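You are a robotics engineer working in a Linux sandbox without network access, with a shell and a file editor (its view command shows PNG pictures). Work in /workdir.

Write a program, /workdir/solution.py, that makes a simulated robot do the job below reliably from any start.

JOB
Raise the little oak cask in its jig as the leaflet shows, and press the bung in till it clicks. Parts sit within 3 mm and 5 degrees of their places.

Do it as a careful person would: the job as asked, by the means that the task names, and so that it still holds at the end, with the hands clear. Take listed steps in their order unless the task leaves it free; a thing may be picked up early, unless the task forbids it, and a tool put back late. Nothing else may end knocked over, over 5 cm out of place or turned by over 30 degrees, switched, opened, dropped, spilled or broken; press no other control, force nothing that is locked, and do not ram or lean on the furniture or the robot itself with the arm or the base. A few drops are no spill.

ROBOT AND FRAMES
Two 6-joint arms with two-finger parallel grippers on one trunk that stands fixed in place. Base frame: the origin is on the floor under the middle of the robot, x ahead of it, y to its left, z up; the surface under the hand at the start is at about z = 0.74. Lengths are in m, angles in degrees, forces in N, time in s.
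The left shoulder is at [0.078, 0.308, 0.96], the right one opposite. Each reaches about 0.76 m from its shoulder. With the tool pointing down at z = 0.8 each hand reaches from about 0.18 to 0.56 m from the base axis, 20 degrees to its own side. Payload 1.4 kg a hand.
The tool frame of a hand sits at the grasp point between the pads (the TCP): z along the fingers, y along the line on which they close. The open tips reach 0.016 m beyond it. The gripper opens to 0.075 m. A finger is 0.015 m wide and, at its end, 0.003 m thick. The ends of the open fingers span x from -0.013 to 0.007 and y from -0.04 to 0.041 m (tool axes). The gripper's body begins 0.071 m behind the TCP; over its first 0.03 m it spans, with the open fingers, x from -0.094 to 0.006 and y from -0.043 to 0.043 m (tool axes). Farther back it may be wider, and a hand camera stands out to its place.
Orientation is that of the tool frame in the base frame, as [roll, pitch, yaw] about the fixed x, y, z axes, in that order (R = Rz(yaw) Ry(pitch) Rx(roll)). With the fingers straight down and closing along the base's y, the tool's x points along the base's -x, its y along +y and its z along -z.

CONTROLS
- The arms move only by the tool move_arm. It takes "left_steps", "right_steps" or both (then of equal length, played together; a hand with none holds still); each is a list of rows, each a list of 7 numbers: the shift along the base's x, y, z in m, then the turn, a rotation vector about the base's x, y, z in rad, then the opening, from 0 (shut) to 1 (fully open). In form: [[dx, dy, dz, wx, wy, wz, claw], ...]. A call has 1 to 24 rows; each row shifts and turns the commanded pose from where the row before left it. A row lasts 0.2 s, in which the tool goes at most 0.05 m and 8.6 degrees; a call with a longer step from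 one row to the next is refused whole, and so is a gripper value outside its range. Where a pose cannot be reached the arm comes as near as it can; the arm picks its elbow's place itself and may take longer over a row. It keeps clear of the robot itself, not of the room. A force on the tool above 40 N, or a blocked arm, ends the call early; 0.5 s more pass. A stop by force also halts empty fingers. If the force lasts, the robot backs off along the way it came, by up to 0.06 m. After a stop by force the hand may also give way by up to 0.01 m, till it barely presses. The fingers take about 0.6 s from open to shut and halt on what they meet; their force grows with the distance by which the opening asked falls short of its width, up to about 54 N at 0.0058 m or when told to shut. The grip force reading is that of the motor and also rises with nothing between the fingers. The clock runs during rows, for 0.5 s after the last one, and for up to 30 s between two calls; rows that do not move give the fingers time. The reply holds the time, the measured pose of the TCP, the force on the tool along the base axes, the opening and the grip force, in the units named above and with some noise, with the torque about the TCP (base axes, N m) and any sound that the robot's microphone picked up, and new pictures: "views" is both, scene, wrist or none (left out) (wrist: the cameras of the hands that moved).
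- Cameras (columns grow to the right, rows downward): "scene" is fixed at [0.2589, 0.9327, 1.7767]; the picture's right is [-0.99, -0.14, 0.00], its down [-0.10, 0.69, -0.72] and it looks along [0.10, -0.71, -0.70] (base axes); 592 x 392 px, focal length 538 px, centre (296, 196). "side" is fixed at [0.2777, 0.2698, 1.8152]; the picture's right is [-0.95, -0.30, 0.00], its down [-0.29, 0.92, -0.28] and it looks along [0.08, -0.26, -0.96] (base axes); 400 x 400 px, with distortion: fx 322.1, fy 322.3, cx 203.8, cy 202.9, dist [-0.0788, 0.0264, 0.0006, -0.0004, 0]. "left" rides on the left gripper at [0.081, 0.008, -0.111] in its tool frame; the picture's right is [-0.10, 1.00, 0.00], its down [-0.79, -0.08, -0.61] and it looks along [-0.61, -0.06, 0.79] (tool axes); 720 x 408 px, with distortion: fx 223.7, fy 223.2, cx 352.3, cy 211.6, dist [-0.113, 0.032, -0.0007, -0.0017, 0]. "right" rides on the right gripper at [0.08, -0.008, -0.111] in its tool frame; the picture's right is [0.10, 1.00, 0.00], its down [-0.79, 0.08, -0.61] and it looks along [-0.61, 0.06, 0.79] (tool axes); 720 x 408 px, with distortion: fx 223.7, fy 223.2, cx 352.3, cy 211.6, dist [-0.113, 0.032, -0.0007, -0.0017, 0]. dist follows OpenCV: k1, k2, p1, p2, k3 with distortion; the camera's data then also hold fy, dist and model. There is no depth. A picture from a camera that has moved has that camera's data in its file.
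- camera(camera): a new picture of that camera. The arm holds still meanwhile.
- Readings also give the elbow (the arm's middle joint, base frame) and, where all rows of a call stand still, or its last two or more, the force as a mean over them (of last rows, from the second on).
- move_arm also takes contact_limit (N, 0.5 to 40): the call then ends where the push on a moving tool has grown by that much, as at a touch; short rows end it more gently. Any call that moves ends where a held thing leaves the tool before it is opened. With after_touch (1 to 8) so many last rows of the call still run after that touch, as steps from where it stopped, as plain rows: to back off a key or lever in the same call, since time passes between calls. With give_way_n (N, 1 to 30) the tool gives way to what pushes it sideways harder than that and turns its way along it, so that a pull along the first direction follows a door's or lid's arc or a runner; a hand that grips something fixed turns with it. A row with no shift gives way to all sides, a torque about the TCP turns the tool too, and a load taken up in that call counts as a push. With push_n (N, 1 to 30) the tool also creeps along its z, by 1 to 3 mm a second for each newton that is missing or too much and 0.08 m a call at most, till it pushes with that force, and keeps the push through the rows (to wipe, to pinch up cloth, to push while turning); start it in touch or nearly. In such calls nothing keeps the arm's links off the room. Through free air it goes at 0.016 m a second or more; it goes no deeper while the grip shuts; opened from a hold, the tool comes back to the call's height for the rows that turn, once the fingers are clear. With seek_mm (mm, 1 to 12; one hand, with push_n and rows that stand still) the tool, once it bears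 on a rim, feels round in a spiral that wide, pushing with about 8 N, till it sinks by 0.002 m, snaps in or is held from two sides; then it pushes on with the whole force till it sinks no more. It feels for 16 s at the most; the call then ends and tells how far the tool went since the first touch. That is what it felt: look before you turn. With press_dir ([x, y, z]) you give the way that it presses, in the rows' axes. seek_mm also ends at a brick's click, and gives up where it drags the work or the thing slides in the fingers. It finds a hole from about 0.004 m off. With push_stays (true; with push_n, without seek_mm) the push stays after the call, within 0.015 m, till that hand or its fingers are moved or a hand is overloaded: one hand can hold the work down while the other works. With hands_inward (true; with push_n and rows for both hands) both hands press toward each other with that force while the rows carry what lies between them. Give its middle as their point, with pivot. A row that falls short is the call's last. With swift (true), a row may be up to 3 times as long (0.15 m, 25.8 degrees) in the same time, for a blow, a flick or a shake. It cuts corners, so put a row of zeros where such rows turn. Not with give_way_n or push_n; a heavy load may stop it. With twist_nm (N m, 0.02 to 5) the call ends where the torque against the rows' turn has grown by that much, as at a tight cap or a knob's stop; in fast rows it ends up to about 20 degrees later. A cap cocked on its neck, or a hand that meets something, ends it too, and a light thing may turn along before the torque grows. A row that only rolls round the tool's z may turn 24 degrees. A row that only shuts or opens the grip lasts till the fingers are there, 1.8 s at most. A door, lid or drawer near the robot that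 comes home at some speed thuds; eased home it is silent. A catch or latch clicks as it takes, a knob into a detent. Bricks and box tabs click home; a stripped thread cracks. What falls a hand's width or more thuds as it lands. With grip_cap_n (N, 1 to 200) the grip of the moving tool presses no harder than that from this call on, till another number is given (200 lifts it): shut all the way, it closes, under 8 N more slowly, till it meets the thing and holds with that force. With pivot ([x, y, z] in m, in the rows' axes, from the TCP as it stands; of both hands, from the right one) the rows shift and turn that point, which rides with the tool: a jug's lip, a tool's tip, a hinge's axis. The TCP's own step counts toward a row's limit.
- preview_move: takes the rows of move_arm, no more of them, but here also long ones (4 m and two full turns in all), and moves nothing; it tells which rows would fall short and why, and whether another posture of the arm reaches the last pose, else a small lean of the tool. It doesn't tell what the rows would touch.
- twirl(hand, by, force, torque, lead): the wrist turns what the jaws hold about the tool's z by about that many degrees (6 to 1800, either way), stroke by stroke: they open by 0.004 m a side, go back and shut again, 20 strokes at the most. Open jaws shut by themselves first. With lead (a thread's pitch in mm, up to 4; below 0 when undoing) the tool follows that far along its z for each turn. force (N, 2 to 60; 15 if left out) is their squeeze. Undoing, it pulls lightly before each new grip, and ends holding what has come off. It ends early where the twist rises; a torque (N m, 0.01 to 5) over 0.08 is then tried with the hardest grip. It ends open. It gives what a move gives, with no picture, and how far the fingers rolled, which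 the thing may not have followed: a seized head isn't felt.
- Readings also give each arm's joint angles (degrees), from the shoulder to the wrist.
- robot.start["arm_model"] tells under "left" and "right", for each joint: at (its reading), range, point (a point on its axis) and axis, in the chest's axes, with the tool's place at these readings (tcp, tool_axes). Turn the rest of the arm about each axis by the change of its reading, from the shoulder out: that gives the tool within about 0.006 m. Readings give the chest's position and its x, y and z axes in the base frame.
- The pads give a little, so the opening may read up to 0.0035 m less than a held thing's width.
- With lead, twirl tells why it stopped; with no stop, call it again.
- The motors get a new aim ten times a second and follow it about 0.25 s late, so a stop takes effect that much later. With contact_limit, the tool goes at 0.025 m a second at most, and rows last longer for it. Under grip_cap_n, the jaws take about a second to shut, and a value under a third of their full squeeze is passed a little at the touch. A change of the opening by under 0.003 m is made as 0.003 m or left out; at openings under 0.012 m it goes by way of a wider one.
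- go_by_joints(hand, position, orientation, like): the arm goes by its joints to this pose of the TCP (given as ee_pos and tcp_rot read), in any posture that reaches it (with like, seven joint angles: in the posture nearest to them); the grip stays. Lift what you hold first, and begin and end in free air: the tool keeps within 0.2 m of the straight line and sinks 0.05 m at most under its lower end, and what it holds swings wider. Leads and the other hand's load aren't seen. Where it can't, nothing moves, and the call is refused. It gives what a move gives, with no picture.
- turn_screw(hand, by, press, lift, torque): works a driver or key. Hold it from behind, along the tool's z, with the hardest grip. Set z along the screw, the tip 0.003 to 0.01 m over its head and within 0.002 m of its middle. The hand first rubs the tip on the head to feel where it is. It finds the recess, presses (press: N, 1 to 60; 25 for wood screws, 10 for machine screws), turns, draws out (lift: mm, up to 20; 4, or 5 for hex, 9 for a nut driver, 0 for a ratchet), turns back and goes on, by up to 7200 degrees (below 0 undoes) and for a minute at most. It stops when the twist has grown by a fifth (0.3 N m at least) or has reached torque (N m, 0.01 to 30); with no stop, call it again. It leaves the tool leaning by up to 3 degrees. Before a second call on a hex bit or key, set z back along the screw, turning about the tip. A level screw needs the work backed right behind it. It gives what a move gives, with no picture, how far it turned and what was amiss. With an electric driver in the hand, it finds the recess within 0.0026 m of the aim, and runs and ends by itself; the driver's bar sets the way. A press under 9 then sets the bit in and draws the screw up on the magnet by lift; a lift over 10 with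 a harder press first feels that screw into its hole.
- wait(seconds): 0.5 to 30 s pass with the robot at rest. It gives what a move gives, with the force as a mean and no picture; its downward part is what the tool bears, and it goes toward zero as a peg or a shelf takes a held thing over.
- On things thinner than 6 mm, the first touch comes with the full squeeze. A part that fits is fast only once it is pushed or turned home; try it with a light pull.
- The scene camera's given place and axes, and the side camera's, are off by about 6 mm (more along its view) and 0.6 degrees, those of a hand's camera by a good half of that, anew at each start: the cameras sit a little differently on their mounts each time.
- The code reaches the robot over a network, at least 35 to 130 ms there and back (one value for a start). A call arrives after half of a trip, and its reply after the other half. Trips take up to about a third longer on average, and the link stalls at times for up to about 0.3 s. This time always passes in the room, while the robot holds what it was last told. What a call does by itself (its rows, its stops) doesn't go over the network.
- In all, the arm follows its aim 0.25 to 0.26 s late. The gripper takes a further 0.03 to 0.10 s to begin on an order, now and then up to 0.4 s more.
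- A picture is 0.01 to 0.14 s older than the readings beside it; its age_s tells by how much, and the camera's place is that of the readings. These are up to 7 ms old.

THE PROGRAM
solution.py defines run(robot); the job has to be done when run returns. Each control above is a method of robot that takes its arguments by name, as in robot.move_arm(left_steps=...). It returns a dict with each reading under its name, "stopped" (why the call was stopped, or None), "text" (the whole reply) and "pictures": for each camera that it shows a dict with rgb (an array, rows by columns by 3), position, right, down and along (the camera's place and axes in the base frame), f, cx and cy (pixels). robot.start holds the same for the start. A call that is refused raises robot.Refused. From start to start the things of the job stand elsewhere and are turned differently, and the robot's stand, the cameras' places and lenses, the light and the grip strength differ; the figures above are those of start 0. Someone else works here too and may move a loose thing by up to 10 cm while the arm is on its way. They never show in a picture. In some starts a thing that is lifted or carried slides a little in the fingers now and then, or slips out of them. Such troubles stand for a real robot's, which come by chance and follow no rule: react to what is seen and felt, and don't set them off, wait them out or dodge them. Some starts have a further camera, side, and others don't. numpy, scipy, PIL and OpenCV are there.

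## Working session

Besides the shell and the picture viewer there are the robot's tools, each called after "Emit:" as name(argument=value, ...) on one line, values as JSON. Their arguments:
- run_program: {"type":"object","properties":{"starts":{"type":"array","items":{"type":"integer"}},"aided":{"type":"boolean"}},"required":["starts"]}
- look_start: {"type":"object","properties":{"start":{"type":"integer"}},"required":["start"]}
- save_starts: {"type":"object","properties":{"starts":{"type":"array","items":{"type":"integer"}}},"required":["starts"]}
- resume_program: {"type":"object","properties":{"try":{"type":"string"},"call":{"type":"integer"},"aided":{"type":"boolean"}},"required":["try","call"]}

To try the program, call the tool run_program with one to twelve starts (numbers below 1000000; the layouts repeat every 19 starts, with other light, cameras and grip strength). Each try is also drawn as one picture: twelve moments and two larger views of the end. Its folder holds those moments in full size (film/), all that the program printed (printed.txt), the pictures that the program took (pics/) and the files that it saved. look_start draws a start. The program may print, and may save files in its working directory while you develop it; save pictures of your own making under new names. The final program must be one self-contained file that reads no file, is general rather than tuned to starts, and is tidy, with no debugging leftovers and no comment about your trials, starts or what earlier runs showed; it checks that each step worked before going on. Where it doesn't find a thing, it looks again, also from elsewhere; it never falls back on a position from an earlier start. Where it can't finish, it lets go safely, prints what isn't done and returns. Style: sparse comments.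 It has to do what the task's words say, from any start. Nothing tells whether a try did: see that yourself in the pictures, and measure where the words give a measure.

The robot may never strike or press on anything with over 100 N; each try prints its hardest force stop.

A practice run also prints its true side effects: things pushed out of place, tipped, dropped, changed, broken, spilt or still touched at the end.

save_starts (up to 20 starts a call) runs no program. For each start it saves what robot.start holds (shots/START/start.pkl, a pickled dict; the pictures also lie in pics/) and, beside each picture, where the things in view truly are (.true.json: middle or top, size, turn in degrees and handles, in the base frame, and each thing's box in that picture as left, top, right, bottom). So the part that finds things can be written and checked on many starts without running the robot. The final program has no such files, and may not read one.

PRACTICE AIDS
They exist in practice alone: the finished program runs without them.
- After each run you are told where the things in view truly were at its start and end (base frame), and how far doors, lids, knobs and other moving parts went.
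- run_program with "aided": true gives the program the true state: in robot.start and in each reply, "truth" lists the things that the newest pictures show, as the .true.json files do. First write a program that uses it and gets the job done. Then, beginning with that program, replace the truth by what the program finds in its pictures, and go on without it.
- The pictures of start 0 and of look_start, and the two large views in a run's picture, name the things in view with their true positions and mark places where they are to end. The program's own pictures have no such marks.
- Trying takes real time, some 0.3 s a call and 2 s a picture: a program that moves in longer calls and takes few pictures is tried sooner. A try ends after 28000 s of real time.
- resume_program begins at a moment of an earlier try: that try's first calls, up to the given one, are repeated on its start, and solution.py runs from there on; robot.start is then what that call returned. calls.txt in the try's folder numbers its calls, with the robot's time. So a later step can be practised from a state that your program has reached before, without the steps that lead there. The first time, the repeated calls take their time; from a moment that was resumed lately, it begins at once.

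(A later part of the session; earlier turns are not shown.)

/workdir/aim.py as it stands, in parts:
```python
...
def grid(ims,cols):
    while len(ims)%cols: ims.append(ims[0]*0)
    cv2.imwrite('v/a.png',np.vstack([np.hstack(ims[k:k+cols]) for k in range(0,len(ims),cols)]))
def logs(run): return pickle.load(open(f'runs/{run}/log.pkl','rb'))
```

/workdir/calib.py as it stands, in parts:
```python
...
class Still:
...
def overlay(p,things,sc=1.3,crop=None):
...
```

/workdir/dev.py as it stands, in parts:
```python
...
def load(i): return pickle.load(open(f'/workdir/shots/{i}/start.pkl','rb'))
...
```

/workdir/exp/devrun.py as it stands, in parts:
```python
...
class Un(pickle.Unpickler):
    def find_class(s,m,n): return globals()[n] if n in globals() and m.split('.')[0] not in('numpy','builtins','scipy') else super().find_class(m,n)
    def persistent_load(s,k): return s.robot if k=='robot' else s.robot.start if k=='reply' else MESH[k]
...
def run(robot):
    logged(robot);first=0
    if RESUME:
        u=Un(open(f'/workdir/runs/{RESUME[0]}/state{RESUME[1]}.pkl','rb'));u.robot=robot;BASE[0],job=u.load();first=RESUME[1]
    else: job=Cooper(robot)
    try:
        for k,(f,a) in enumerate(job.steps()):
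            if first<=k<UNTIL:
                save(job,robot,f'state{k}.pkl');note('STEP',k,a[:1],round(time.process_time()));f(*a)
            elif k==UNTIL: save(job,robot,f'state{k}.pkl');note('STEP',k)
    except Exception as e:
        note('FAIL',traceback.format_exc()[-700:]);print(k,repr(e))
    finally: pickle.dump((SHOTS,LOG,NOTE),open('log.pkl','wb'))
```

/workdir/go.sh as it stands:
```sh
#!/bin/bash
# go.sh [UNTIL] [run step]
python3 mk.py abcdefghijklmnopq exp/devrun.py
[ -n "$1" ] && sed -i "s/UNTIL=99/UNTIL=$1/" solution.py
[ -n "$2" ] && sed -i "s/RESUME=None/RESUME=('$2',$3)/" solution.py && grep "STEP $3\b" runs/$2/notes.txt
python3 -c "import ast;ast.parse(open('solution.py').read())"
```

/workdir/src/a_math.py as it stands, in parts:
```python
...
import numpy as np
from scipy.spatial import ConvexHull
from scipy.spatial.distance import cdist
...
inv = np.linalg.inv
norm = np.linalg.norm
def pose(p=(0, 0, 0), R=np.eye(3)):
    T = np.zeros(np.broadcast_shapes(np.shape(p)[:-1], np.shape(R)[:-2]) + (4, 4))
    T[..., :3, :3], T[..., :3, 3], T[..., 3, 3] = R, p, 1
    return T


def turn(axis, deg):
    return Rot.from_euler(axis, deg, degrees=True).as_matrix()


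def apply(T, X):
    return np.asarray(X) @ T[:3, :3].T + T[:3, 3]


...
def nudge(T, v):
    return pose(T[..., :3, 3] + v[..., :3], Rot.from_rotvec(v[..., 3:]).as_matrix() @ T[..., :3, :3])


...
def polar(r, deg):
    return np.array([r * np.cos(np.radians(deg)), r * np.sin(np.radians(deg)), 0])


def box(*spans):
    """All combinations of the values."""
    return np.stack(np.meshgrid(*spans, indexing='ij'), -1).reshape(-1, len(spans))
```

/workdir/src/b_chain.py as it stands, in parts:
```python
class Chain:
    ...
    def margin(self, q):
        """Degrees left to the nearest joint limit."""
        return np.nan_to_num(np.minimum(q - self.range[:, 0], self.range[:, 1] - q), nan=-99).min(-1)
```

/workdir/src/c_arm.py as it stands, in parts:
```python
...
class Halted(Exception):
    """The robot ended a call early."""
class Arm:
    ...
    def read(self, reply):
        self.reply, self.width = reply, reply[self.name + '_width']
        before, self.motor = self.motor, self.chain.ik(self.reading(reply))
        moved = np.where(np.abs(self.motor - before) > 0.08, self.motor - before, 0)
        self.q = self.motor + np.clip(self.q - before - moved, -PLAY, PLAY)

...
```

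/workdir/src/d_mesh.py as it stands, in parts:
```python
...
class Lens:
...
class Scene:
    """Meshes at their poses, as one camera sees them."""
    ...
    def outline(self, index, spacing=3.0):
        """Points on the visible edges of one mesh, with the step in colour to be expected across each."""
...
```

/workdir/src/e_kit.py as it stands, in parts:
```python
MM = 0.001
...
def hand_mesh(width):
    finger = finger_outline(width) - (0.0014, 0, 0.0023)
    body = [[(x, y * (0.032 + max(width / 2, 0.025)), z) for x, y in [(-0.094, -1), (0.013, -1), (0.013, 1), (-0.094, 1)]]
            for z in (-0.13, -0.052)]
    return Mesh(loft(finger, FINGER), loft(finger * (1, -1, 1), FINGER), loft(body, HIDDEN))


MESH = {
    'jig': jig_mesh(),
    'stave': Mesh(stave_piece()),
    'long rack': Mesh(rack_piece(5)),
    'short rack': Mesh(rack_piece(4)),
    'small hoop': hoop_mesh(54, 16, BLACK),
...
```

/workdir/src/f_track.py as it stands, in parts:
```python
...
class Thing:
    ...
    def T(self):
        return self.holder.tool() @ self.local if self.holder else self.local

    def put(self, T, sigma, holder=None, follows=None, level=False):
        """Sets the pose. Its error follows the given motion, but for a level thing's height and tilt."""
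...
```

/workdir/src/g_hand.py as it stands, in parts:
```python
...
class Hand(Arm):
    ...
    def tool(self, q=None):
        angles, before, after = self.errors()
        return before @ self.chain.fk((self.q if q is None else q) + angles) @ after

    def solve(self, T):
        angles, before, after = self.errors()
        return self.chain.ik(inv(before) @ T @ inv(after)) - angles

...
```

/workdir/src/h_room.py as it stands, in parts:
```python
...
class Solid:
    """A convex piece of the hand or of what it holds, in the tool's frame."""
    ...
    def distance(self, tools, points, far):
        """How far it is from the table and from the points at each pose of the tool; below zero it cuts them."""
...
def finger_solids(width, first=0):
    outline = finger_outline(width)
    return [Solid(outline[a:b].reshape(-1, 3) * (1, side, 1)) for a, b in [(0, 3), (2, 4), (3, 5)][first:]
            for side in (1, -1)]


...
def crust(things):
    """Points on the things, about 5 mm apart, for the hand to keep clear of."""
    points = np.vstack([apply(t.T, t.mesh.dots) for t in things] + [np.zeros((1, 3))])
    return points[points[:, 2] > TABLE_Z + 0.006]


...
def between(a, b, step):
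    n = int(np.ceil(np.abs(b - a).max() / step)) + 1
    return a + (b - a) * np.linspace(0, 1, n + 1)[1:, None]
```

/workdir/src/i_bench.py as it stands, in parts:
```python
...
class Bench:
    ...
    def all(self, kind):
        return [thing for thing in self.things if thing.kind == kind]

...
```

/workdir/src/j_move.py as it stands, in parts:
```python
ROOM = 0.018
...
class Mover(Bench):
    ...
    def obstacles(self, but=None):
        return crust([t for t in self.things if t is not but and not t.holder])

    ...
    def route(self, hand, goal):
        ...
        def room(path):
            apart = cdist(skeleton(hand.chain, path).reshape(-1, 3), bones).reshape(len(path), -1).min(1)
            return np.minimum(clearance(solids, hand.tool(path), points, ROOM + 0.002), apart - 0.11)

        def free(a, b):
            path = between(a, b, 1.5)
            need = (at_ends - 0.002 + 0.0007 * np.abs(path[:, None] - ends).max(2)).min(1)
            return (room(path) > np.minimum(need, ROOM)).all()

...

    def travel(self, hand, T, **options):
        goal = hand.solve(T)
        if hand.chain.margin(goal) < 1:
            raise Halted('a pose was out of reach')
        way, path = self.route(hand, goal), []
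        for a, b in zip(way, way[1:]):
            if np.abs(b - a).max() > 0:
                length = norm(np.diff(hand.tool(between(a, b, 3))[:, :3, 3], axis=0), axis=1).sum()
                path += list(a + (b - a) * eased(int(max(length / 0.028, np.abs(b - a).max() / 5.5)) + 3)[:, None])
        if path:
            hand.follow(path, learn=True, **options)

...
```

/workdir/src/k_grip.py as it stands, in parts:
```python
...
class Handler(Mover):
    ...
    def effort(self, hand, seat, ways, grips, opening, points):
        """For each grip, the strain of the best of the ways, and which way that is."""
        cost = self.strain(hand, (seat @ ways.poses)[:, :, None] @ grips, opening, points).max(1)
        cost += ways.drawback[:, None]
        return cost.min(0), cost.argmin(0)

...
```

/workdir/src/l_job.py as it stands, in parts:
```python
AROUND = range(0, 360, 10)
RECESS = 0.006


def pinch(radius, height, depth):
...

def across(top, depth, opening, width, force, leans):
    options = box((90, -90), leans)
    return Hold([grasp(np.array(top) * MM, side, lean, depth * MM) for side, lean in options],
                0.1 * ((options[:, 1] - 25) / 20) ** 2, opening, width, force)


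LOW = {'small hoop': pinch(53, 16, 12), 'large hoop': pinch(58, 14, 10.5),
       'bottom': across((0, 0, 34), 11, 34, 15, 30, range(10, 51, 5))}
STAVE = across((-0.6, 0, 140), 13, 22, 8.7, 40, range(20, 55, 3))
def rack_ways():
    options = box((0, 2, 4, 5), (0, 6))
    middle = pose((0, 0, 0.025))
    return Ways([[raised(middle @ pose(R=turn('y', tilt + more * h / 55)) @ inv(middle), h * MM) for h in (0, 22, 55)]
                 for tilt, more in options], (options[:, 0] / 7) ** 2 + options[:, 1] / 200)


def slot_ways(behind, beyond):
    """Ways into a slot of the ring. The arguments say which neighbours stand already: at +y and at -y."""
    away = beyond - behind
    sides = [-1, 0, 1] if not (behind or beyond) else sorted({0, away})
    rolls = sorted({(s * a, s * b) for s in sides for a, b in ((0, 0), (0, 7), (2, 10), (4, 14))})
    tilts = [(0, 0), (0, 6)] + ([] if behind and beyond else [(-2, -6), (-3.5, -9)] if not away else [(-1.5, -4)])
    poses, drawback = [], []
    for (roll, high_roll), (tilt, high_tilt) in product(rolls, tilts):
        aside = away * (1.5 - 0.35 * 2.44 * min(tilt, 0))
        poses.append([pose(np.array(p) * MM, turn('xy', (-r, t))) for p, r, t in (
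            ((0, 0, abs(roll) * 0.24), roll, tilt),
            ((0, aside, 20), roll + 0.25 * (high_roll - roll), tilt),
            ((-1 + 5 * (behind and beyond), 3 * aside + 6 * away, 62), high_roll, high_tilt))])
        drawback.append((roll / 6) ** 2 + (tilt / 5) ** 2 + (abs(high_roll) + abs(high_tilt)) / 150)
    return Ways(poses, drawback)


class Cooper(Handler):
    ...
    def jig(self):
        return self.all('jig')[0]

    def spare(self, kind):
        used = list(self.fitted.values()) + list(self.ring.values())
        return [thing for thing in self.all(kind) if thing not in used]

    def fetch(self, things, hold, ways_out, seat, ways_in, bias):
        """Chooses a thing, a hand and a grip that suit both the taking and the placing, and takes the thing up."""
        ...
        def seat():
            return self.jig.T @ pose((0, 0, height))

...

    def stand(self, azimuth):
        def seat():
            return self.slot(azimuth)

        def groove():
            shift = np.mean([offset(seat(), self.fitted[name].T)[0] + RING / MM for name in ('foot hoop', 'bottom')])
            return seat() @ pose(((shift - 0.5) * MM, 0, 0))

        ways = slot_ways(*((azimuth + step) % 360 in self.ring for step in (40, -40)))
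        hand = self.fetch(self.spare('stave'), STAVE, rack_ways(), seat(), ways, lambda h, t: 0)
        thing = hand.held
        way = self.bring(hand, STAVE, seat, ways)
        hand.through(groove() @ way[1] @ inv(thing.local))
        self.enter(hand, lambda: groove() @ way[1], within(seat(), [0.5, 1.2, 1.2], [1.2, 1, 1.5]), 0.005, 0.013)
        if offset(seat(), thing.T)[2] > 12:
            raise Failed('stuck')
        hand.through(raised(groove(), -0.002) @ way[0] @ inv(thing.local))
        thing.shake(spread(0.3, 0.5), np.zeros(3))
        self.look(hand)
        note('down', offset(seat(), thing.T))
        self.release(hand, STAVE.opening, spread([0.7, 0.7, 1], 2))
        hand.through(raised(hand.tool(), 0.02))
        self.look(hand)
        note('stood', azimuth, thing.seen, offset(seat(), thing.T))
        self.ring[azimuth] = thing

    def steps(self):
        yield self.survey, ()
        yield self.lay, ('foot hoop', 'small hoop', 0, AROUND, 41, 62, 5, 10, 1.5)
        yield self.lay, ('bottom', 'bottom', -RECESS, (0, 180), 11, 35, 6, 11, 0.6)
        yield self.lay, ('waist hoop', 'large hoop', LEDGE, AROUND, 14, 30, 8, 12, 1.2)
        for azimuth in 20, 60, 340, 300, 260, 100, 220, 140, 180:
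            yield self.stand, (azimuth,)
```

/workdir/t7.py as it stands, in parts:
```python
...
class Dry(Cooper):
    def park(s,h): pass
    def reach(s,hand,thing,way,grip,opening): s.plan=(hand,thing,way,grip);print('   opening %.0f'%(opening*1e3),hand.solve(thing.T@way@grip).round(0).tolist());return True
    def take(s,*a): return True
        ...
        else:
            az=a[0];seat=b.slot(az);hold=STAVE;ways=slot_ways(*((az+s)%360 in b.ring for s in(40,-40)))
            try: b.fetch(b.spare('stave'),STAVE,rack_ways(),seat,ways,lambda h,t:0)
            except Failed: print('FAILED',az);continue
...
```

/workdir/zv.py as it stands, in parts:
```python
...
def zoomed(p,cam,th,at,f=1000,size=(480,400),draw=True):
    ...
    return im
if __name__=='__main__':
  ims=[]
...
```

```bash
cd /workdir && export OMP_NUM_THREADS=1 && ls runs/012*/pics | tr '\n' ' ' | head -c 900; cat > see.py <<'E'
# see.py run calls [focus kind[:dz] | -] [f] [cols] [nodraw]
from zv import *
class Un(pickle.Unpickler):
    robot=None
    def find_class(s,m,n): return globals()[n] if n in globals() and m.split('.')[0] not in('numpy','builtins','scipy') else super().find_class(m,n)
    def persistent_load(s,k): return None if k in('robot','reply') else MESH[k]
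def folder(r): return glob.glob(f'runs/{r}*')[0]
def state(r,k): return Un(open(f'{folder(r)}/state{k}.pkl','rb')).load()[1]
def shots(r):
    S,L,N=pickle.load(open(folder(r)+'/log.pkl','rb'));return {s[0]:s for s in S},L,N
def picture(r,n,h,S):
    fs=sorted(glob.glob(f'{folder(r)}/pics/*_{h}.png'));fs=[f for f in fs if '/000_' not in f];ns=[k for k in S if S[k][1]==h];return pic(fs[len(fs)-len(ns)+ns.index(n)])
def bodies(s):
    th=[]
    for k,T,*_ in s[5]: th.append(Still(MESH[k],T));th[-1].kind=k
    f=Still(hand_mesh(s[4]),s[3]);f.kind='fingers';return th+[f]
if __name__=='__main__':
    a=sys.argv+[None]*5;r=a[1];S,L,N=shots(r);ims=[];cols=int(a[5] or 3)
    for n in eval('['+a[2]+']'):
        n=max(k for k in S if k<=n);s=S[n];p=picture(r,n,s[1],S);th=bodies(s)
        if a[3] in(None,'-'):
            sc=Scene(Lens(p),s[2],[(t.mesh,t.T) for t in th])
            for i,t in enumerate(th): t.points=sc.outline(i)
            im=overlay(p,th[:-1],1.0)
        else:
            k,_,d=a[3].partition(':');T=s[3] if k=='tool' else next(t[1] for t in s[5] if t[4]) if k=='held' else min((t[1] for t in s[5] if t[0].startswith(k)),key=lambda T:norm((T-s[3])[:3,3]))
            d=eval(d or '0');im=zoomed(p,s[2],th,apply(T,np.array(d if np.ndim(d) else (0,0,d))*MM),float(a[4] or 700),draw=not a[6])
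        cv2.putText(im,str(n),(4,16),0,.6,(0,255,0),2);ims.append(im)
    grid(ims,cols)
E
python3 see.py 012 30,37,41,56,60,64 small 600
```

```text
000_left.json 000_left.png 000_right.json 000_right.png 000_scene.json 000_scene.png 000_side.json 000_side.png 004_right.json 004_right.png 007_right.json 007_right.png 010_right.json 010_right.png 013_left.json 013_left.png 016_left.json 016_left.png 019_left.json 019_left.png 023_right.json 023_right.png 026_right.json 026_right.png 029_right.json 029_right.png 033_left.json 033_left.png 036_left.json 036_left.png 039_left.json 039_left.png 043_left.json 043_left.png 045_left.json 045_left.png 048_left.json 048_left.png 050_left.json 050_left.png 056_left.json 056_left.png 060_left.json 060_left.png 063_left.json 063_left.png 068_left.json 068_left.png 074_left.json 074_left.png 077_left.json 077_left.png 079_left.json 079_left.png 084_left.json 084_left.png 086_left.json 086_left.png 089_left.json 089_left.png 091_left.json 091_left.png 097_left.json 097_left.png 099_left.json 099_le
```

View /workdir/v/a.png

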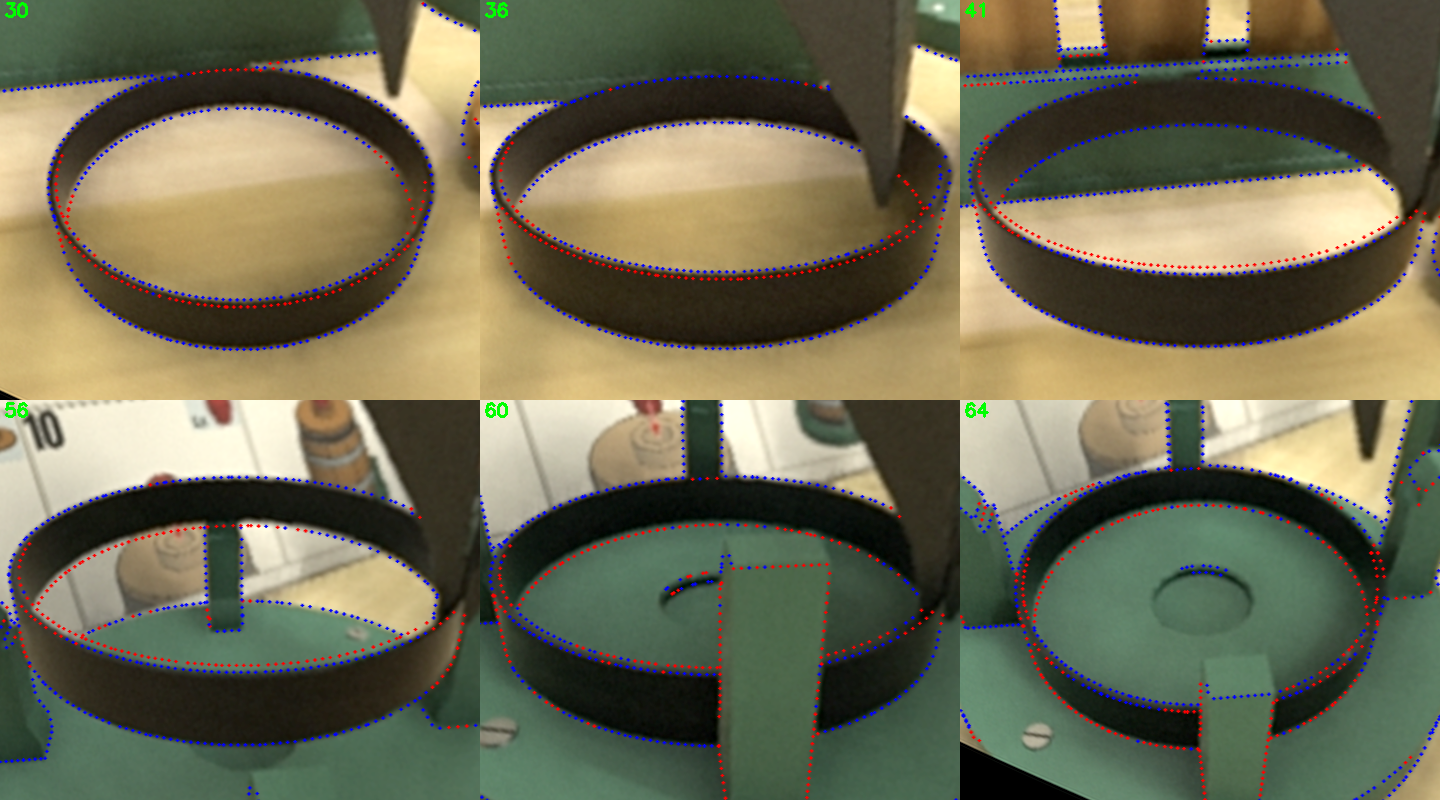

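```bash
cd /workdir && export OMP_NUM_THREADS=1 && cat > t8.py <<'E'
from see import *
S,L,N=shots('012');ims=[]
for n,kind in (36,'small'),(41,'small'),(56,'small'):
  s=S[n];p=picture('012',n,s[1],S);th=bodies(s);T=min((t[1] for t in s[5] if t[0].startswith(kind)),key=lambda T:norm((T-s[3])[:3,3]))
  c=T[:3,3]+(0,0,.008);d=c-s[2][:3,3];az=np.degrees(np.arctan2(d[1],d[0]))
  for a in (az+110,az+180,az): ims.append(zoomed(p,s[2],th,c+polar(.053,a),1500,size=(480,330),draw=False))
grid(ims,3)
E
python3 t8.py
```

```text
(no output)
```

View /workdir/v/a.png

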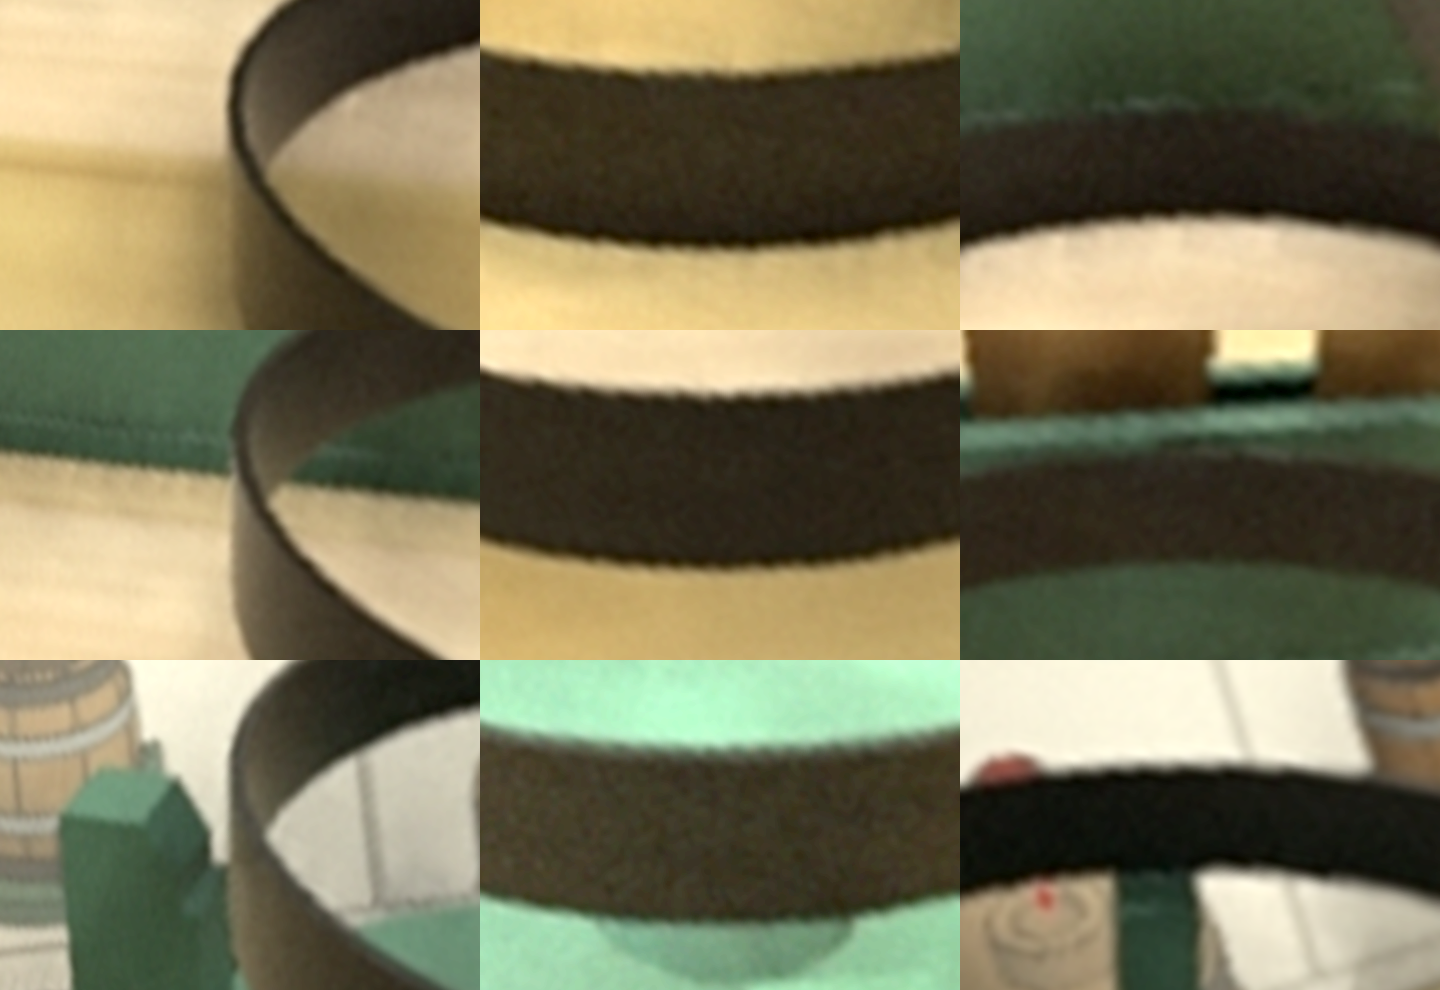

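```bash
cd /workdir && export OMP_NUM_THREADS=1 && sed -i "s/note('FAIL',traceback.format_exc()\[-700:\]);/save(job,robot,'state99.pkl');note('FAIL',repr(e),[(f.name,f.lineno) for f in traceback.extract_tb(e.__traceback__)][1:]);/" exp/devrun.py && cat > t9.py <<'E'
from see import *
np.set_printoptions(precision=1)
b=state('012',2);S,L,N=shots('012');s=S[82];h=b.left
h.read(L[-1][1]);h.q=h.solve(s[3]);h.opening=0
t=b.all('bottom')[0];t.put(next(x[1] for x in s[5] if x[4]),np.zeros(6),h);h.held=t
goal=h.solve(b.jig.T@pose((0,0,.029),turn('z',180))@inv(t.local));print(h.q,goal)
solids=h.body+finger_solids(h.width)+[Solid(apply(t.local,t.mesh.dots))]
P=b.obstacles()
for q in between(h.q,goal,3): print(h.tool(q)[:3,3]*1e3,np.array([so.distance(h.tool(q)[None],P,.03)[0] for so in solids])*1e3)
for s in S.values():
    if s[0]<30: print(s[0],s[1],[(t[0][:7],round(t[2],2)) for t in s[5] if t[3]>20 and t[0]!='stave'])
E
python3 t9.py
```

```text
[ 28.   29.5 110.4  14.8  51.7 -51.6] [ 28.6  65.6  44.1  44.1  52.  -51.6]
[404.5  30.7 823.2] [30. 30. 30. 30. 30. 30. 30. 30. 30. 30. 30.]
[412.5  26.2 824.1] [30. 30. 30. 30. 30. 30. 30. 30. 30. 30. 30.]
[420.3  21.8 825. ] [19.2 30.  30.  30.  30.  30.  30.  30.  30.  30.  21.4]
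[428.   17.6 825.8] [15.8 30.  30.  30.  30.  30.  30.  30.  30.  30.  12.8]
[435.4  13.4 826.4] [ 8.8 27.6 30.  30.  30.  30.  30.  30.  23.1 30.   4.4]
[442.6   9.3 827.1] [ 3.4 20.9 30.  30.  29.1 30.  30.  30.  19.5 30.  -3.4]
[449.7   5.3 827.6] [-1.3 16.  30.  26.7 21.8 30.  30.  30.  16.5 30.  -8.8]
[456.5   1.4 828. ] [ -3.7  15.3  27.   19.5  14.6  30.   30.   30.   18.9  30.  -11.5]
[463.2  -2.4 828.4] [ -0.6  18.4  20.4  12.6  10.6  24.9  29.1  30.   21.3  30.  -12.4]
[469.6  -6.1 828.7] [  2.3  21.3  14.    6.2   9.2  18.5  26.7  29.7  23.7  30.  -12.9]
[475.8  -9.7 828.9] [  5.1  24.1   9.6   3.7  12.   15.9  24.4  24.4  26.1  30.  -12.9]
[481.9 -13.2 829. ] [  7.7  26.7   5.9   0.1  14.8  15.6  23.9  23.9  28.5  30.  -12.7]
[487.6 -16.6 829.1] [ 10.2  29.2   0.4  -5.2  17.7  17.6  24.1  24.1  30.   30.  -12.6]
[493.2 -19.8 829. ] [ 12.6  30.   -3.8 -10.1  20.5  19.4  23.9  23.9  30.   30.  -11.7]
[498.5 -22.9 828.9] [ 14.8  30.   -7.1  -7.5  23.1  21.5  24.2  24.2  30.   30.  -10.7]
[503.6 -26.  828.7] [16.9 30.  -8.  -3.1 25.6 23.6 24.  23.6 30.  30.  -9.7]
[508.5 -28.9 828.5] [18.8 30.  -7.3 -0.5 28.4 25.4 30.  25.4 30.  30.  -8. ]
[513.1 -31.6 828.2] [20.5 30.  -7.3 -3.1 30.  27.2 30.  27.2 30.  30.  -4.3]
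[517.5 -34.3 827.8] [22.1 30.  -7.9 -1.7 30.  28.7 30.  28.7 30.  30.  -1.9]
[521.7 -36.8 827.3] [23.6 30.  -6.2  2.3 30.  30.  30.  30.  30.  30.   1.5]
[525.6 -39.2 826.7] [24.9 30.  -2.9  6.1 30.  30.  30.  30.  30.  30.   3.7]
[529.2 -41.4 826.1] [26.1 30.   0.7  9.5 30.  30.  30.  30.  30.  30.   7.7]
[532.7 -43.6 825.5] [27.1 30.   4.2 13.  30.  30.  30.  30.  30.  30.  11.8]
[535.8 -45.6 824.7] [28.  30.   7.3 14.7 30.  30.  30.  30.  30.  30.  15.1]
3 right [('bung', np.float64(0.28)), ('jig', np.float64(0.95)), ('head', np.float64(0.86)), ('bottom', np.float64(0.89)), ('large h', np.float64(0.87))]
5 right [('bung', np.float64(0.41)), ('jig', np.float64(0.93)), ('head', np.float64(0.95)), ('bottom', np.float64(0.83)), ('large h', np.float64(0.94)), ('small h', np.float64(0.99))]
7 right [('bung', np.float64(0.89)), ('jig', np.float64(0.85)), ('head', np.float64(0.87)), ('bottom', np.float64(0.74)), ('large h', np.float64(0.9)), ('small h', np.float64(1.0))]
9 left [('small h', np.float64(0.98)), ('jig', np.float64(0.95)), ('head', np.float64(0.92)), ('bottom', np.float64(0.95)), ('large h', np.float64(0.98)), ('small h', np.float64(1.0)), ('long ra', np.float64(0.91))]
11 left [('jig', np.float64(0.94)), ('head', np.float64(0.84)), ('bottom', np.float64(0.97)), ('large h', np.float64(0.95)), ('small h', np.float64(1.0)), ('long ra', np.float64(0.91)), ('small h', np.float64(0.98)), ('large h', np.float64(0.69))]
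13 left [('jig', np.float64(0.92)), ('head', np.float64(0.79)), ('bottom', np.float64(0.96)), ('large h', np.float64(0.99)), ('long ra', np.float64(0.93)), ('small h', np.float64(1.0)), ('large h', np.float64(0.72))]
16 right [('bung', np.float64(0.28)), ('jig', np.float64(0.9)), ('head', np.float64(0.83)), ('bottom', np.float64(0.76)), ('long ra', np.float64(0.78)), ('small h', np.float64(1.0)), ('large h', np.float64(0.97))]
18 right [('bung', np.float64(0.47)), ('jig', np.float64(0.83)), ('head', np.float64(0.98)), ('bottom', np.float64(0.84)), ('large h', np.float64(0.72)), ('small h', np.float64(0.99)), ('long ra', np.float64(0.71)), ('small h', np.float64(1.0)), ('large h', np.float64(0.98))]
20 right [('bung', np.float64(1.0)), ('jig', np.float64(0.96)), ('head', np.float64(0.89)), ('bottom', np.float64(0.82)), ('large h', np.float64(0.92)), ('small h', np.float64(0.96)), ('long ra', np.float64(0.75)), ('small h', np.float64(1.0)), ('short r', np.float64(0.96))]
23 left [('jig', np.float64(0.93)), ('head', np.float64(0.84)), ('bottom', np.float64(0.89)), ('large h', np.float64(0.97)), ('small h', np.float64(1.0)), ('long ra', np.float64(0.9)), ('small h', np.float64(0.99)), ('short r', np.float64(0.94))]
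25 left [('jig', np.float64(0.94)), ('head', np.float64(0.93)), ('bottom', np.float64(0.87)), ('large h', np.float64(0.95)), ('small h', np.float64(1.0)), ('long ra', np.float64(0.88)), ('small h', np.float64(0.98)), ('large h', np.float64(0.69)), ('short r', np.float64(0.9))]
27 left [('jig', np.float64(0.96)), ('bottom', np.float64(0.92)), ('long ra', np.float64(0.89)), ('small h', np.float64(0.97)), ('large h', np.float64(0.54))]
```

```bash
cd /workdir && export OMP_NUM_THREADS=1 && python3 - <<'E'
def sub(f,a,b):
    s=open(f).read();assert s.count(a)==1,(f,a,s.count(a));open(f,'w').write(s.replace(a,b))
s=open('src/j_move.py').read()
i,j=s.index('        def free(a, b):'),s.index('    def travel(')
s=s[:i]+'''        def free(a, b, wanted):
            path = between(a, b, 1.5)
            need = (at_ends - 0.002 + 0.0007 * np.abs(path[:, None] - ends).max(2)).min(1)
            return (room(path) > np.minimum(need, wanted)).all()

        def exits(q, wanted):
            moves = rng.uniform(-1, 1, (300, 6)) * [0.09, 0.08, 0.08, 0.25, 0.25, 0.25] + [-0.06, 0, 0.07, 0, 0, 0]
            tools = nudge(hand.tool(q), moves * rng.uniform(0.15, 1.5, (300, 1)))
            near = hand.solve(tools)
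            near = np.r_[[q], near[(hand.chain.margin(near) > 3) & (near[:, 2] > 20) & (tools[:, 0, 3] > 0.24)][:90]]
            return near[room(near) > wanted][:30]

        at_ends = room(ends)
        for wanted in ROOM, 0.7 * ROOM, 0.45 * ROOM:
            if free(*ends, wanted):
                return ends
            nodes = np.vstack([ends] + [exits(q, wanted) for q in ends])
            length, tried = cdist(*[nodes * [2, 2, 1.5, 1, 1, 0.5]] * 2) + 8, np.eye(len(nodes), dtype=bool)
            for _ in range(400):
                way, before = [1], dijkstra(length, indices=0, return_predecessors=True)[1]
                while way[0] > 0:
                    way.insert(0, before[way[0]])
                if way[0] < 0:
                    break
                for a, b in zip(way, way[1:]):
                    if not (tried[a, b] or free(nodes[a], nodes[b], wanted)):
                        length[a, b] = length[b, a] = np.inf
                        break
                    tried[a, b] = True
                else:
                    return nodes[way]
        raise Halted('no clear way')

'''+s[j:]
open('src/j_move.py','w').write(s)
sub('src/a_math.py','from scipy.spatial import ConvexHull','from scipy.optimize import linear_sum_assignment\nfrom scipy.sparse.csgraph import dijkstra\nfrom scipy.spatial import ConvexHull')
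sub('src/l_job.py','''def across(top, depth, opening, width, force, leans):
    options = box((90, -90), leans)''','''def across(top, depth, opening, width, force, leans, sides=(90, -90)):
    options = box(sides, leans)''')
sub('src/l_job.py','11, 34, 15, 30, range(10, 51, 5))','11, 75, 63, 30, range(10, 51, 5), (0, 180))')
sub('src/l_job.py','''        ways = slot_ways(*((azimuth + step) % 360 in self.ring for step in (40, -40)))
        hand = self.fetch(self.spare('stave'), STAVE, rack_ways(), seat(), ways, lambda h, t: 0)
''','''        ways, prospects = slot_ways(azimuth), self.prospects(azimuth)
        hand = self.fetch(self.spare('stave'), STAVE, rack_ways(), seat(), ways, lambda h, t: prospects[t])
''')
sub('src/l_job.py','''def slot_ways(behind, beyond):
    """Ways into a slot of the ring. The arguments say which neighbours stand already: at +y and at -y."""
''','''def slot_ways(azimuth):
    """Ways into a slot of the ring, keeping away from the neighbours that stand by then."""
    behind, beyond = ((azimuth + step) % 360 in ORDER[:ORDER.index(azimuth)] for step in (40, -40))
''')
sub('src/l_job.py','''RECESS = 0.006
''','''RECESS = 0.006
ORDER = [20, 60, 340, 300, 260, 100, 220, 140, 180]
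''')
sub('src/l_job.py','''        for azimuth in 20, 60, 340, 300, 260, 100, 220, 140, 180:''','''        for azimuth in ORDER:''')
sub('src/l_job.py','''    def stand(self, azimuth):''','''    def prospects(self, azimuth):
        """For each spare stave, how hard the later slots are to fill with the others."""
        staves, later = self.spare('stave'), ORDER[ORDER.index(azimuth) + 1:]
        cost, points = np.full((len(later), len(staves)), 3.0), crust([self.jig])
        for hand in self.left, self.right:
            taking = np.array([self.effort(hand, t.T, rack_ways(), STAVE.grips, 0.02, points)[0] for t in staves])
            for row, slot in zip(cost, later):
                placing = self.effort(hand, self.slot(slot), slot_ways(slot), STAVE.grips, 0.02, points)[0]
                row[:] = np.minimum(row, (taking + placing).min(1))
        others = (np.delete(cost, k, 1) for k in range(len(staves)))
        return {t: rest[linear_sum_assignment(rest)].sum() for t, rest in zip(staves, others)}

    def stand(self, azimuth):''')
s=open('t7.py').read()
s=s.replace("ways=slot_ways(*((az+s)%360 in b.ring for s in(40,-40)))","ways=slot_ways(az);pr=b.prospects(az)").replace("seat,ways,lambda h,t:0)","seat,ways,lambda h,t:pr[t]-min(pr.values()))").replace("print('   opening %.0f'%(opening*1e3),hand.solve(thing.T@way@grip).round(0).tolist());","")
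open('t7.py','w').write(s)
E
python3 t7.py "[(0,0,0),(-.026,-6.5,0)]"; ./go.sh 6 012_start3 2
```

```text
===== 0
plan 0.06 left small hoop [384. 156. 740.] lean 30.00 [   0.    0.    0.   -0.   -0. -140.]
   -> foot hoop [0.] [[-0.0, -0.0, -160.0], [-0.0, -0.0, -160.0], [-0.0, -0.0, -160.0]] [60. 56. 53.] 1.0
plan 0.06 left bottom [376.  26. 740.] lean 35.00 [  0.   0.   0.   0.   0. 180.]
   -> bottom [0.] [[0.0, 0.0, 180.0], [0.0, 0.0, 180.0], [0.0, 0.0, 180.0]] [48. 47. 44.] 0.1
plan 0.10 left large hoop [423. 306. 740.] lean 25.00 [   0.    0.    0.   -0.   -0. -100.]
   -> waist hoop [0.] [[-0.0, -0.0, -160.0], [-0.0, -0.0, -160.0], [-0.0, -0.0, -160.0]] [46. 44. 40.] 0.9
plan 0.77 left stave [510.4 316.  748. ] lean 44.00 [-0.9  0.   0.   0.   2.   0. ]
   -> 20 [0.2] [[-2.0, 0.0, 0.0], [-4.0, 0.0, 0.0], [-10.0, 0.0, 0.0]] [38. 42. 54.] 0.6
plan 0.34 left stave [510.4 260.  748. ] lean 32.00 [-0.9  0.   0.   0.   2.   0. ]
   -> 60 [0.1] [[0.0, 0.0, 0.0], [-2.0, 0.0, 0.0], [-7.0, 0.0, 0.0]] [35. 42. 60.] 0.7
plan 0.28 right stave [ 510.4 -360.   748. ] lean 38.00 [0. 0. 0. 0. 0. 0.]
   -> 340 [0.1] [[0.0, 0.0, 0.0], [2.0, 0.0, 0.0], [7.0, 0.0, 0.0]] [40. 41. 49.] 0.6
plan 0.14 right stave [ 510.4 -304.   748. ] lean 29.00 [0. 0. 0. 0. 0. 0.]
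   -> 300 [0.] [[0.0, 0.0, 0.0], [0.0, 0.0, 0.0], [0.0, 0.0, 0.0]] [58. 55. 48.] 0.5
plan 0.21 right stave [ 510.4 -248.   748. ] lean 20.00 [0. 0. 0. 0. 0. 0.]
   -> 260 [0.] [[0.0, 0.0, 0.0], [0.0, 0.0, 0.0], [0.0, 6.0, 0.0]] [48. 42. 49.] 0.6
plan 0.13 right stave [ 510.4 -192.   748. ] lean 32.00 [0. 0. 0. 0. 0. 0.]
   -> 100 [0.] [[0.0, 0.0, 0.0], [0.0, 0.0, 0.0], [0.0, 0.0, 0.0]] [56. 52. 44.] 0.5
plan 0.13 left stave [510.4 204.  748. ] lean 35.00 [0. 0. 0. 0. 0. 0.]
   -> 220 [0.] [[0.0, 0.0, 0.0], [0.0, 0.0, 0.0], [0.0, 0.0, 0.0]] [51. 47. 38.] 0.5
plan 0.36 right stave [510.4  92.  748. ] lean 41.00 [-0.9  0.   0.   0.   2.   0. ]
   -> 140 [0.] [[0.0, 0.0, 0.0], [0.0, 0.0, 0.0], [0.0, 0.0, 0.0]] [87. 85. 80.] 0.2
plan 0.18 left stave [510.4 148.  748. ] lean 38.00 [0. 0. 0. 0. 0. 0.]
   -> 180 [0.1] [[0.0, 0.0, 0.0], [0.0, 0.0, 0.0], [0.0, 6.0, 0.0]] [46. 39. 53.] 0.1
===== -0.026
plan 0.08 left small hoop [384. 156. 740.] lean 30.00 [   0.    0.    0.   -0.   -0. -130.]
   -> foot hoop [0.] [[-0.0, -0.0, -160.0], [-0.0, -0.0, -160.0], [-0.0, -0.0, -160.0]] [46. 40. 36.] 0.7
plan 0.10 left bottom [376.  26. 740.] lean 40.00 [0. 0. 0. 0. 0. 0.]
   -> bottom [0.] [[0.0, 0.0, 0.0], [0.0, 0.0, 0.0], [0.0, 0.0, 0.0]] [46. 45. 42.] 0.1
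plan 0.11 left large hoop [423. 306. 740.] lean 30.00 [   0.    0.    0.   -0.   -0. -100.]
   -> waist hoop [0.] [[-0.0, -0.0, -160.0], [-0.0, -0.0, -160.0], [-0.0, -0.0, -160.0]] [44. 42. 38.] 0.8
plan 2.54 left stave [510.4 316.  748. ] lean 44.00 [-2.2  0.   0.1  0.   5.   0. ]
   -> 20 [1.1] [[-4.0, -2.0, -0.0], [-6.0, -2.0, -0.0], [-14.0, -6.0, -1.0]] [31. 39. 65.] 0.4
plan 1.23 right stave [510.4  92.  748. ] lean 53.00 [-0.9  0.   0.   0.   2.   0. ]
   -> 60 [0.5] [[-2.0, -1.0, -0.0], [-4.0, -1.0, -0.0], [-10.0, -4.0, -0.0]] [33. 33. 49.] 0.4
plan 1.04 right stave [ 510.4 -360.   748. ] lean 44.00 [-0.9  0.   0.   0.   2.   0. ]
   -> 340 [0.2] [[0.0, -2.0, 0.0], [0.0, -2.0, 0.0], [0.0, -4.0, 0.0]] [41. 35. 38.] 0.4
plan 0.57 right stave [ 510.4 -304.   748. ] lean 29.00 [-1.7  0.   0.1  0.   4.   0. ]
   -> 300 [0.] [[0.0, 0.0, 0.0], [2.0, 0.0, 0.0], [7.0, 0.0, 0.0]] [42. 47. 63.] 0.4
plan 0.68 left stave [510.4 204.  748. ] lean 47.00 [-0.9  0.   0.   0.   2.   0. ]
   -> 260 [0.1] [[0.0, 0.0, 0.0], [2.0, 0.0, 0.0], [7.0, 0.0, 0.0]] [37. 42. 58.] 0.5
plan 0.56 right stave [ 510.4 -192.   748. ] lean 38.00 [0. 0. 0. 0. 0. 0.]
   -> 100 [0.] [[0.0, 0.0, 0.0], [0.0, 0.0, 0.0], [0.0, 0.0, 0.0]] [58. 55. 48.] 0.4
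plan 0.53 left stave [510.4 260.  748. ] lean 38.00 [-1.7  0.   0.1  0.   4.   0. ]
   -> 220 [0.] [[0.0, 0.0, 0.0], [0.0, 0.0, 0.0], [0.0, 6.0, 0.0]] [46. 41. 40.] 0.3
plan 0.25 right stave [ 510.4 -248.   748. ] lean 29.00 [-0.9  0.   0.   0.   2.   0. ]
   -> 140 [0.] [[0.0, 0.0, 0.0], [0.0, 0.0, 0.0], [0.0, 0.0, 0.0]] [55. 51. 42.] 0.2
plan 0.32 left stave [510.4 148.  748. ] lean 47.00 [0. 0. 0. 0. 0. 0.]
   -> 180 [0.1] [[0.0, 0.0, 0.0], [0.0, 0.0, 0.0], [0.0, 6.0, 0.0]] [46. 41. 55.] 0.1
64 STEP 2 ('bottom',) 43
```

Emit:
resume_program(try="012_start3", call=64, aided=true)

```text
start 3: the program ran to its end; ended at 307 s after 72 calls; force stops 0; side effects: none; picture: runs/013_start3/film.png
truly, at the start (base frame, m): small hoop middle [0.41, 0.145, 0.748], turned -92.0 degrees; large hoop middle [0.382, -0.25, 0.747], turned -89.0 degrees; large hoop middle [0.421, 0.335, 0.747], turned -93.0 degrees; small hoop middle [0.382, -0.393, 0.748], turned -103.0 degrees; cask bottom middle [0.402, 0.03, 0.757], turned -89.0 degrees; oak stave middle [0.508, 0.092, 0.818], turned -90.0 degrees; oak stave middle [0.508, 0.148, 0.818], turned -90.0 degrees; oak stave middle [0.508, 0.204, 0.818], turned -90.0 degrees; oak stave middle [0.508, 0.26, 0.818], turned -90.0 degrees; oak stave middle [0.508, 0.316, 0.818], turned -90.0 degrees; oak stave middle [0.508, -0.192, 0.818], turned -90.0 degrees; oak stave middle [0.508, -0.248, 0.818], turned -90.0 degrees; oak stave middle [0.508, -0.304, 0.818], turned -90.0 degrees; oak stave middle [0.508, -0.36, 0.818], turned -90.0 degrees; cask head middle [0.401, -0.101, 0.754], turned -94.0 degrees; bung middle [0.591, -0.471, 0.754], turned -57.0 degrees
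truly, at the end (base frame, m): small hoop middle [0.541, -0.05, 0.764], turned -133.0 degrees; large hoop middle [0.382, -0.25, 0.747], turned -89.0 degrees; large hoop middle [0.541, -0.051, 0.799], turned -161.0 degrees; small hoop middle [0.382, -0.393, 0.748], turned -103.0 degrees; cask bottom middle [0.541, -0.05, 0.769], turned -90.0 degrees; oak stave middle [0.508, 0.092, 0.818], turned -90.0 degrees; oak stave middle [0.508, 0.148, 0.818], turned -90.0 degrees; oak stave middle [0.508, 0.204, 0.818], turned -90.0 degrees; oak stave middle [0.508, 0.26, 0.818], turned -90.0 degrees; oak stave middle [0.508, 0.316, 0.818], turned -90.0 degrees; oak stave middle [0.508, -0.192, 0.818], turned -90.0 degrees; oak stave middle [0.508, -0.248, 0.818], turned -90.0 degrees; oak stave middle [0.508, -0.304, 0.818], turned -90.0 degrees; oak stave middle [0.508, -0.36, 0.818], turned -90.0 degrees; cask head middle [0.401, -0.101, 0.754], turned -94.0 degrees; bung middle [0.591, -0.471, 0.754], turned -57.0 degrees
4 Failed('moved')
```

```bash
cd /workdir && cat runs/013*/notes.txt
```

```text
64 STEP 2 ('bottom',) 1
64 plan 0.06263 left bottom [0.4 0.  0.7] lean 35 [  0.   0.   0.   0.   0. 180.]
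80 grip bottom [ 1.7  0.  -0.6 -0.   0.7  0. ] 0.063
82 held bottom 0.6959 248 0.063 [   2.6    0.    41.1 -171.2   -1.4   54.2]
82 way [0.] [  0.   0.   0.   0.   0. 180.] [  0.   0.  11.   0.   0. 180.] [  0.   0.  35.   0.   0. 180.]
85 held bottom 0.7407 244 0.063 [   2.8    0.    41.4 -170.8   -1.2   54.8]
90 hover [-0.3 -0.4  0.1  0.3  0.3  0. ]
92 dipped [-0.  -0.5 -5.9 -0.  -0.2  0.1]
94 down [-0.2 -0.3  1.4 -0.4  0.8  0.2]
98 laid 0.8826 [-0.8 -0.1  1.3  0.1  0.9 -0. ]
98 STEP 3 ('waist hoop',) 13
98 plan 0.09813 left large hoop [0.4 0.3 0.7] lean 25 [  0.   0.   0.  -0.  -0. -90.]
111 grip large hoop [-0.8  0.  -0.2 -0.  -0.4  0. ] 0.0006
113 held large hoop 0.5205 410 0.0006 [  57.9   -3.6   20.2 -113.   114.7   25.3]
113 way [0.] [   0.    0.    0.   -0.   -0. -160.] [   0.    0.   14.   -0.   -0. -160.] [   0.    0.   30.   -0.   -0. -160.]
116 held large hoop 0.7874 389 0.0006 [  58.    -3.5   20.3 -113.3  114.3   25.5]
125 hover [ 0.8 -0.1 -0.3 -0.4 -0.2 -0.1]
127 dipped [ 0.7 -0.2 -7.1 -0.9 -0.3  0. ]
129 down [ 0.8 -0.6  1.2  0.1  0.  -0.1]
133 laid 0.8024 [ 1.  -0.7  1.6 -0.  -0.1 -0.5]
133 STEP 4 (20,) 36
133 plan 1.621 left stave [0.5 0.3 0.7] lean 44 [-0.9  0.   0.   0.   2.   0. ]
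136 FAIL Failed('moved') [('stand', 1341), ('fetch', 1280)]
```

```bash
cd /workdir && export OMP_NUM_THREADS=1 && python3 see.py 013 66,82,94,98,129,133 bottom:15 600 && cp v/a.png v/b.png && python3 see.py 013 136,133 - 0 2
```

```text
(no output)
```

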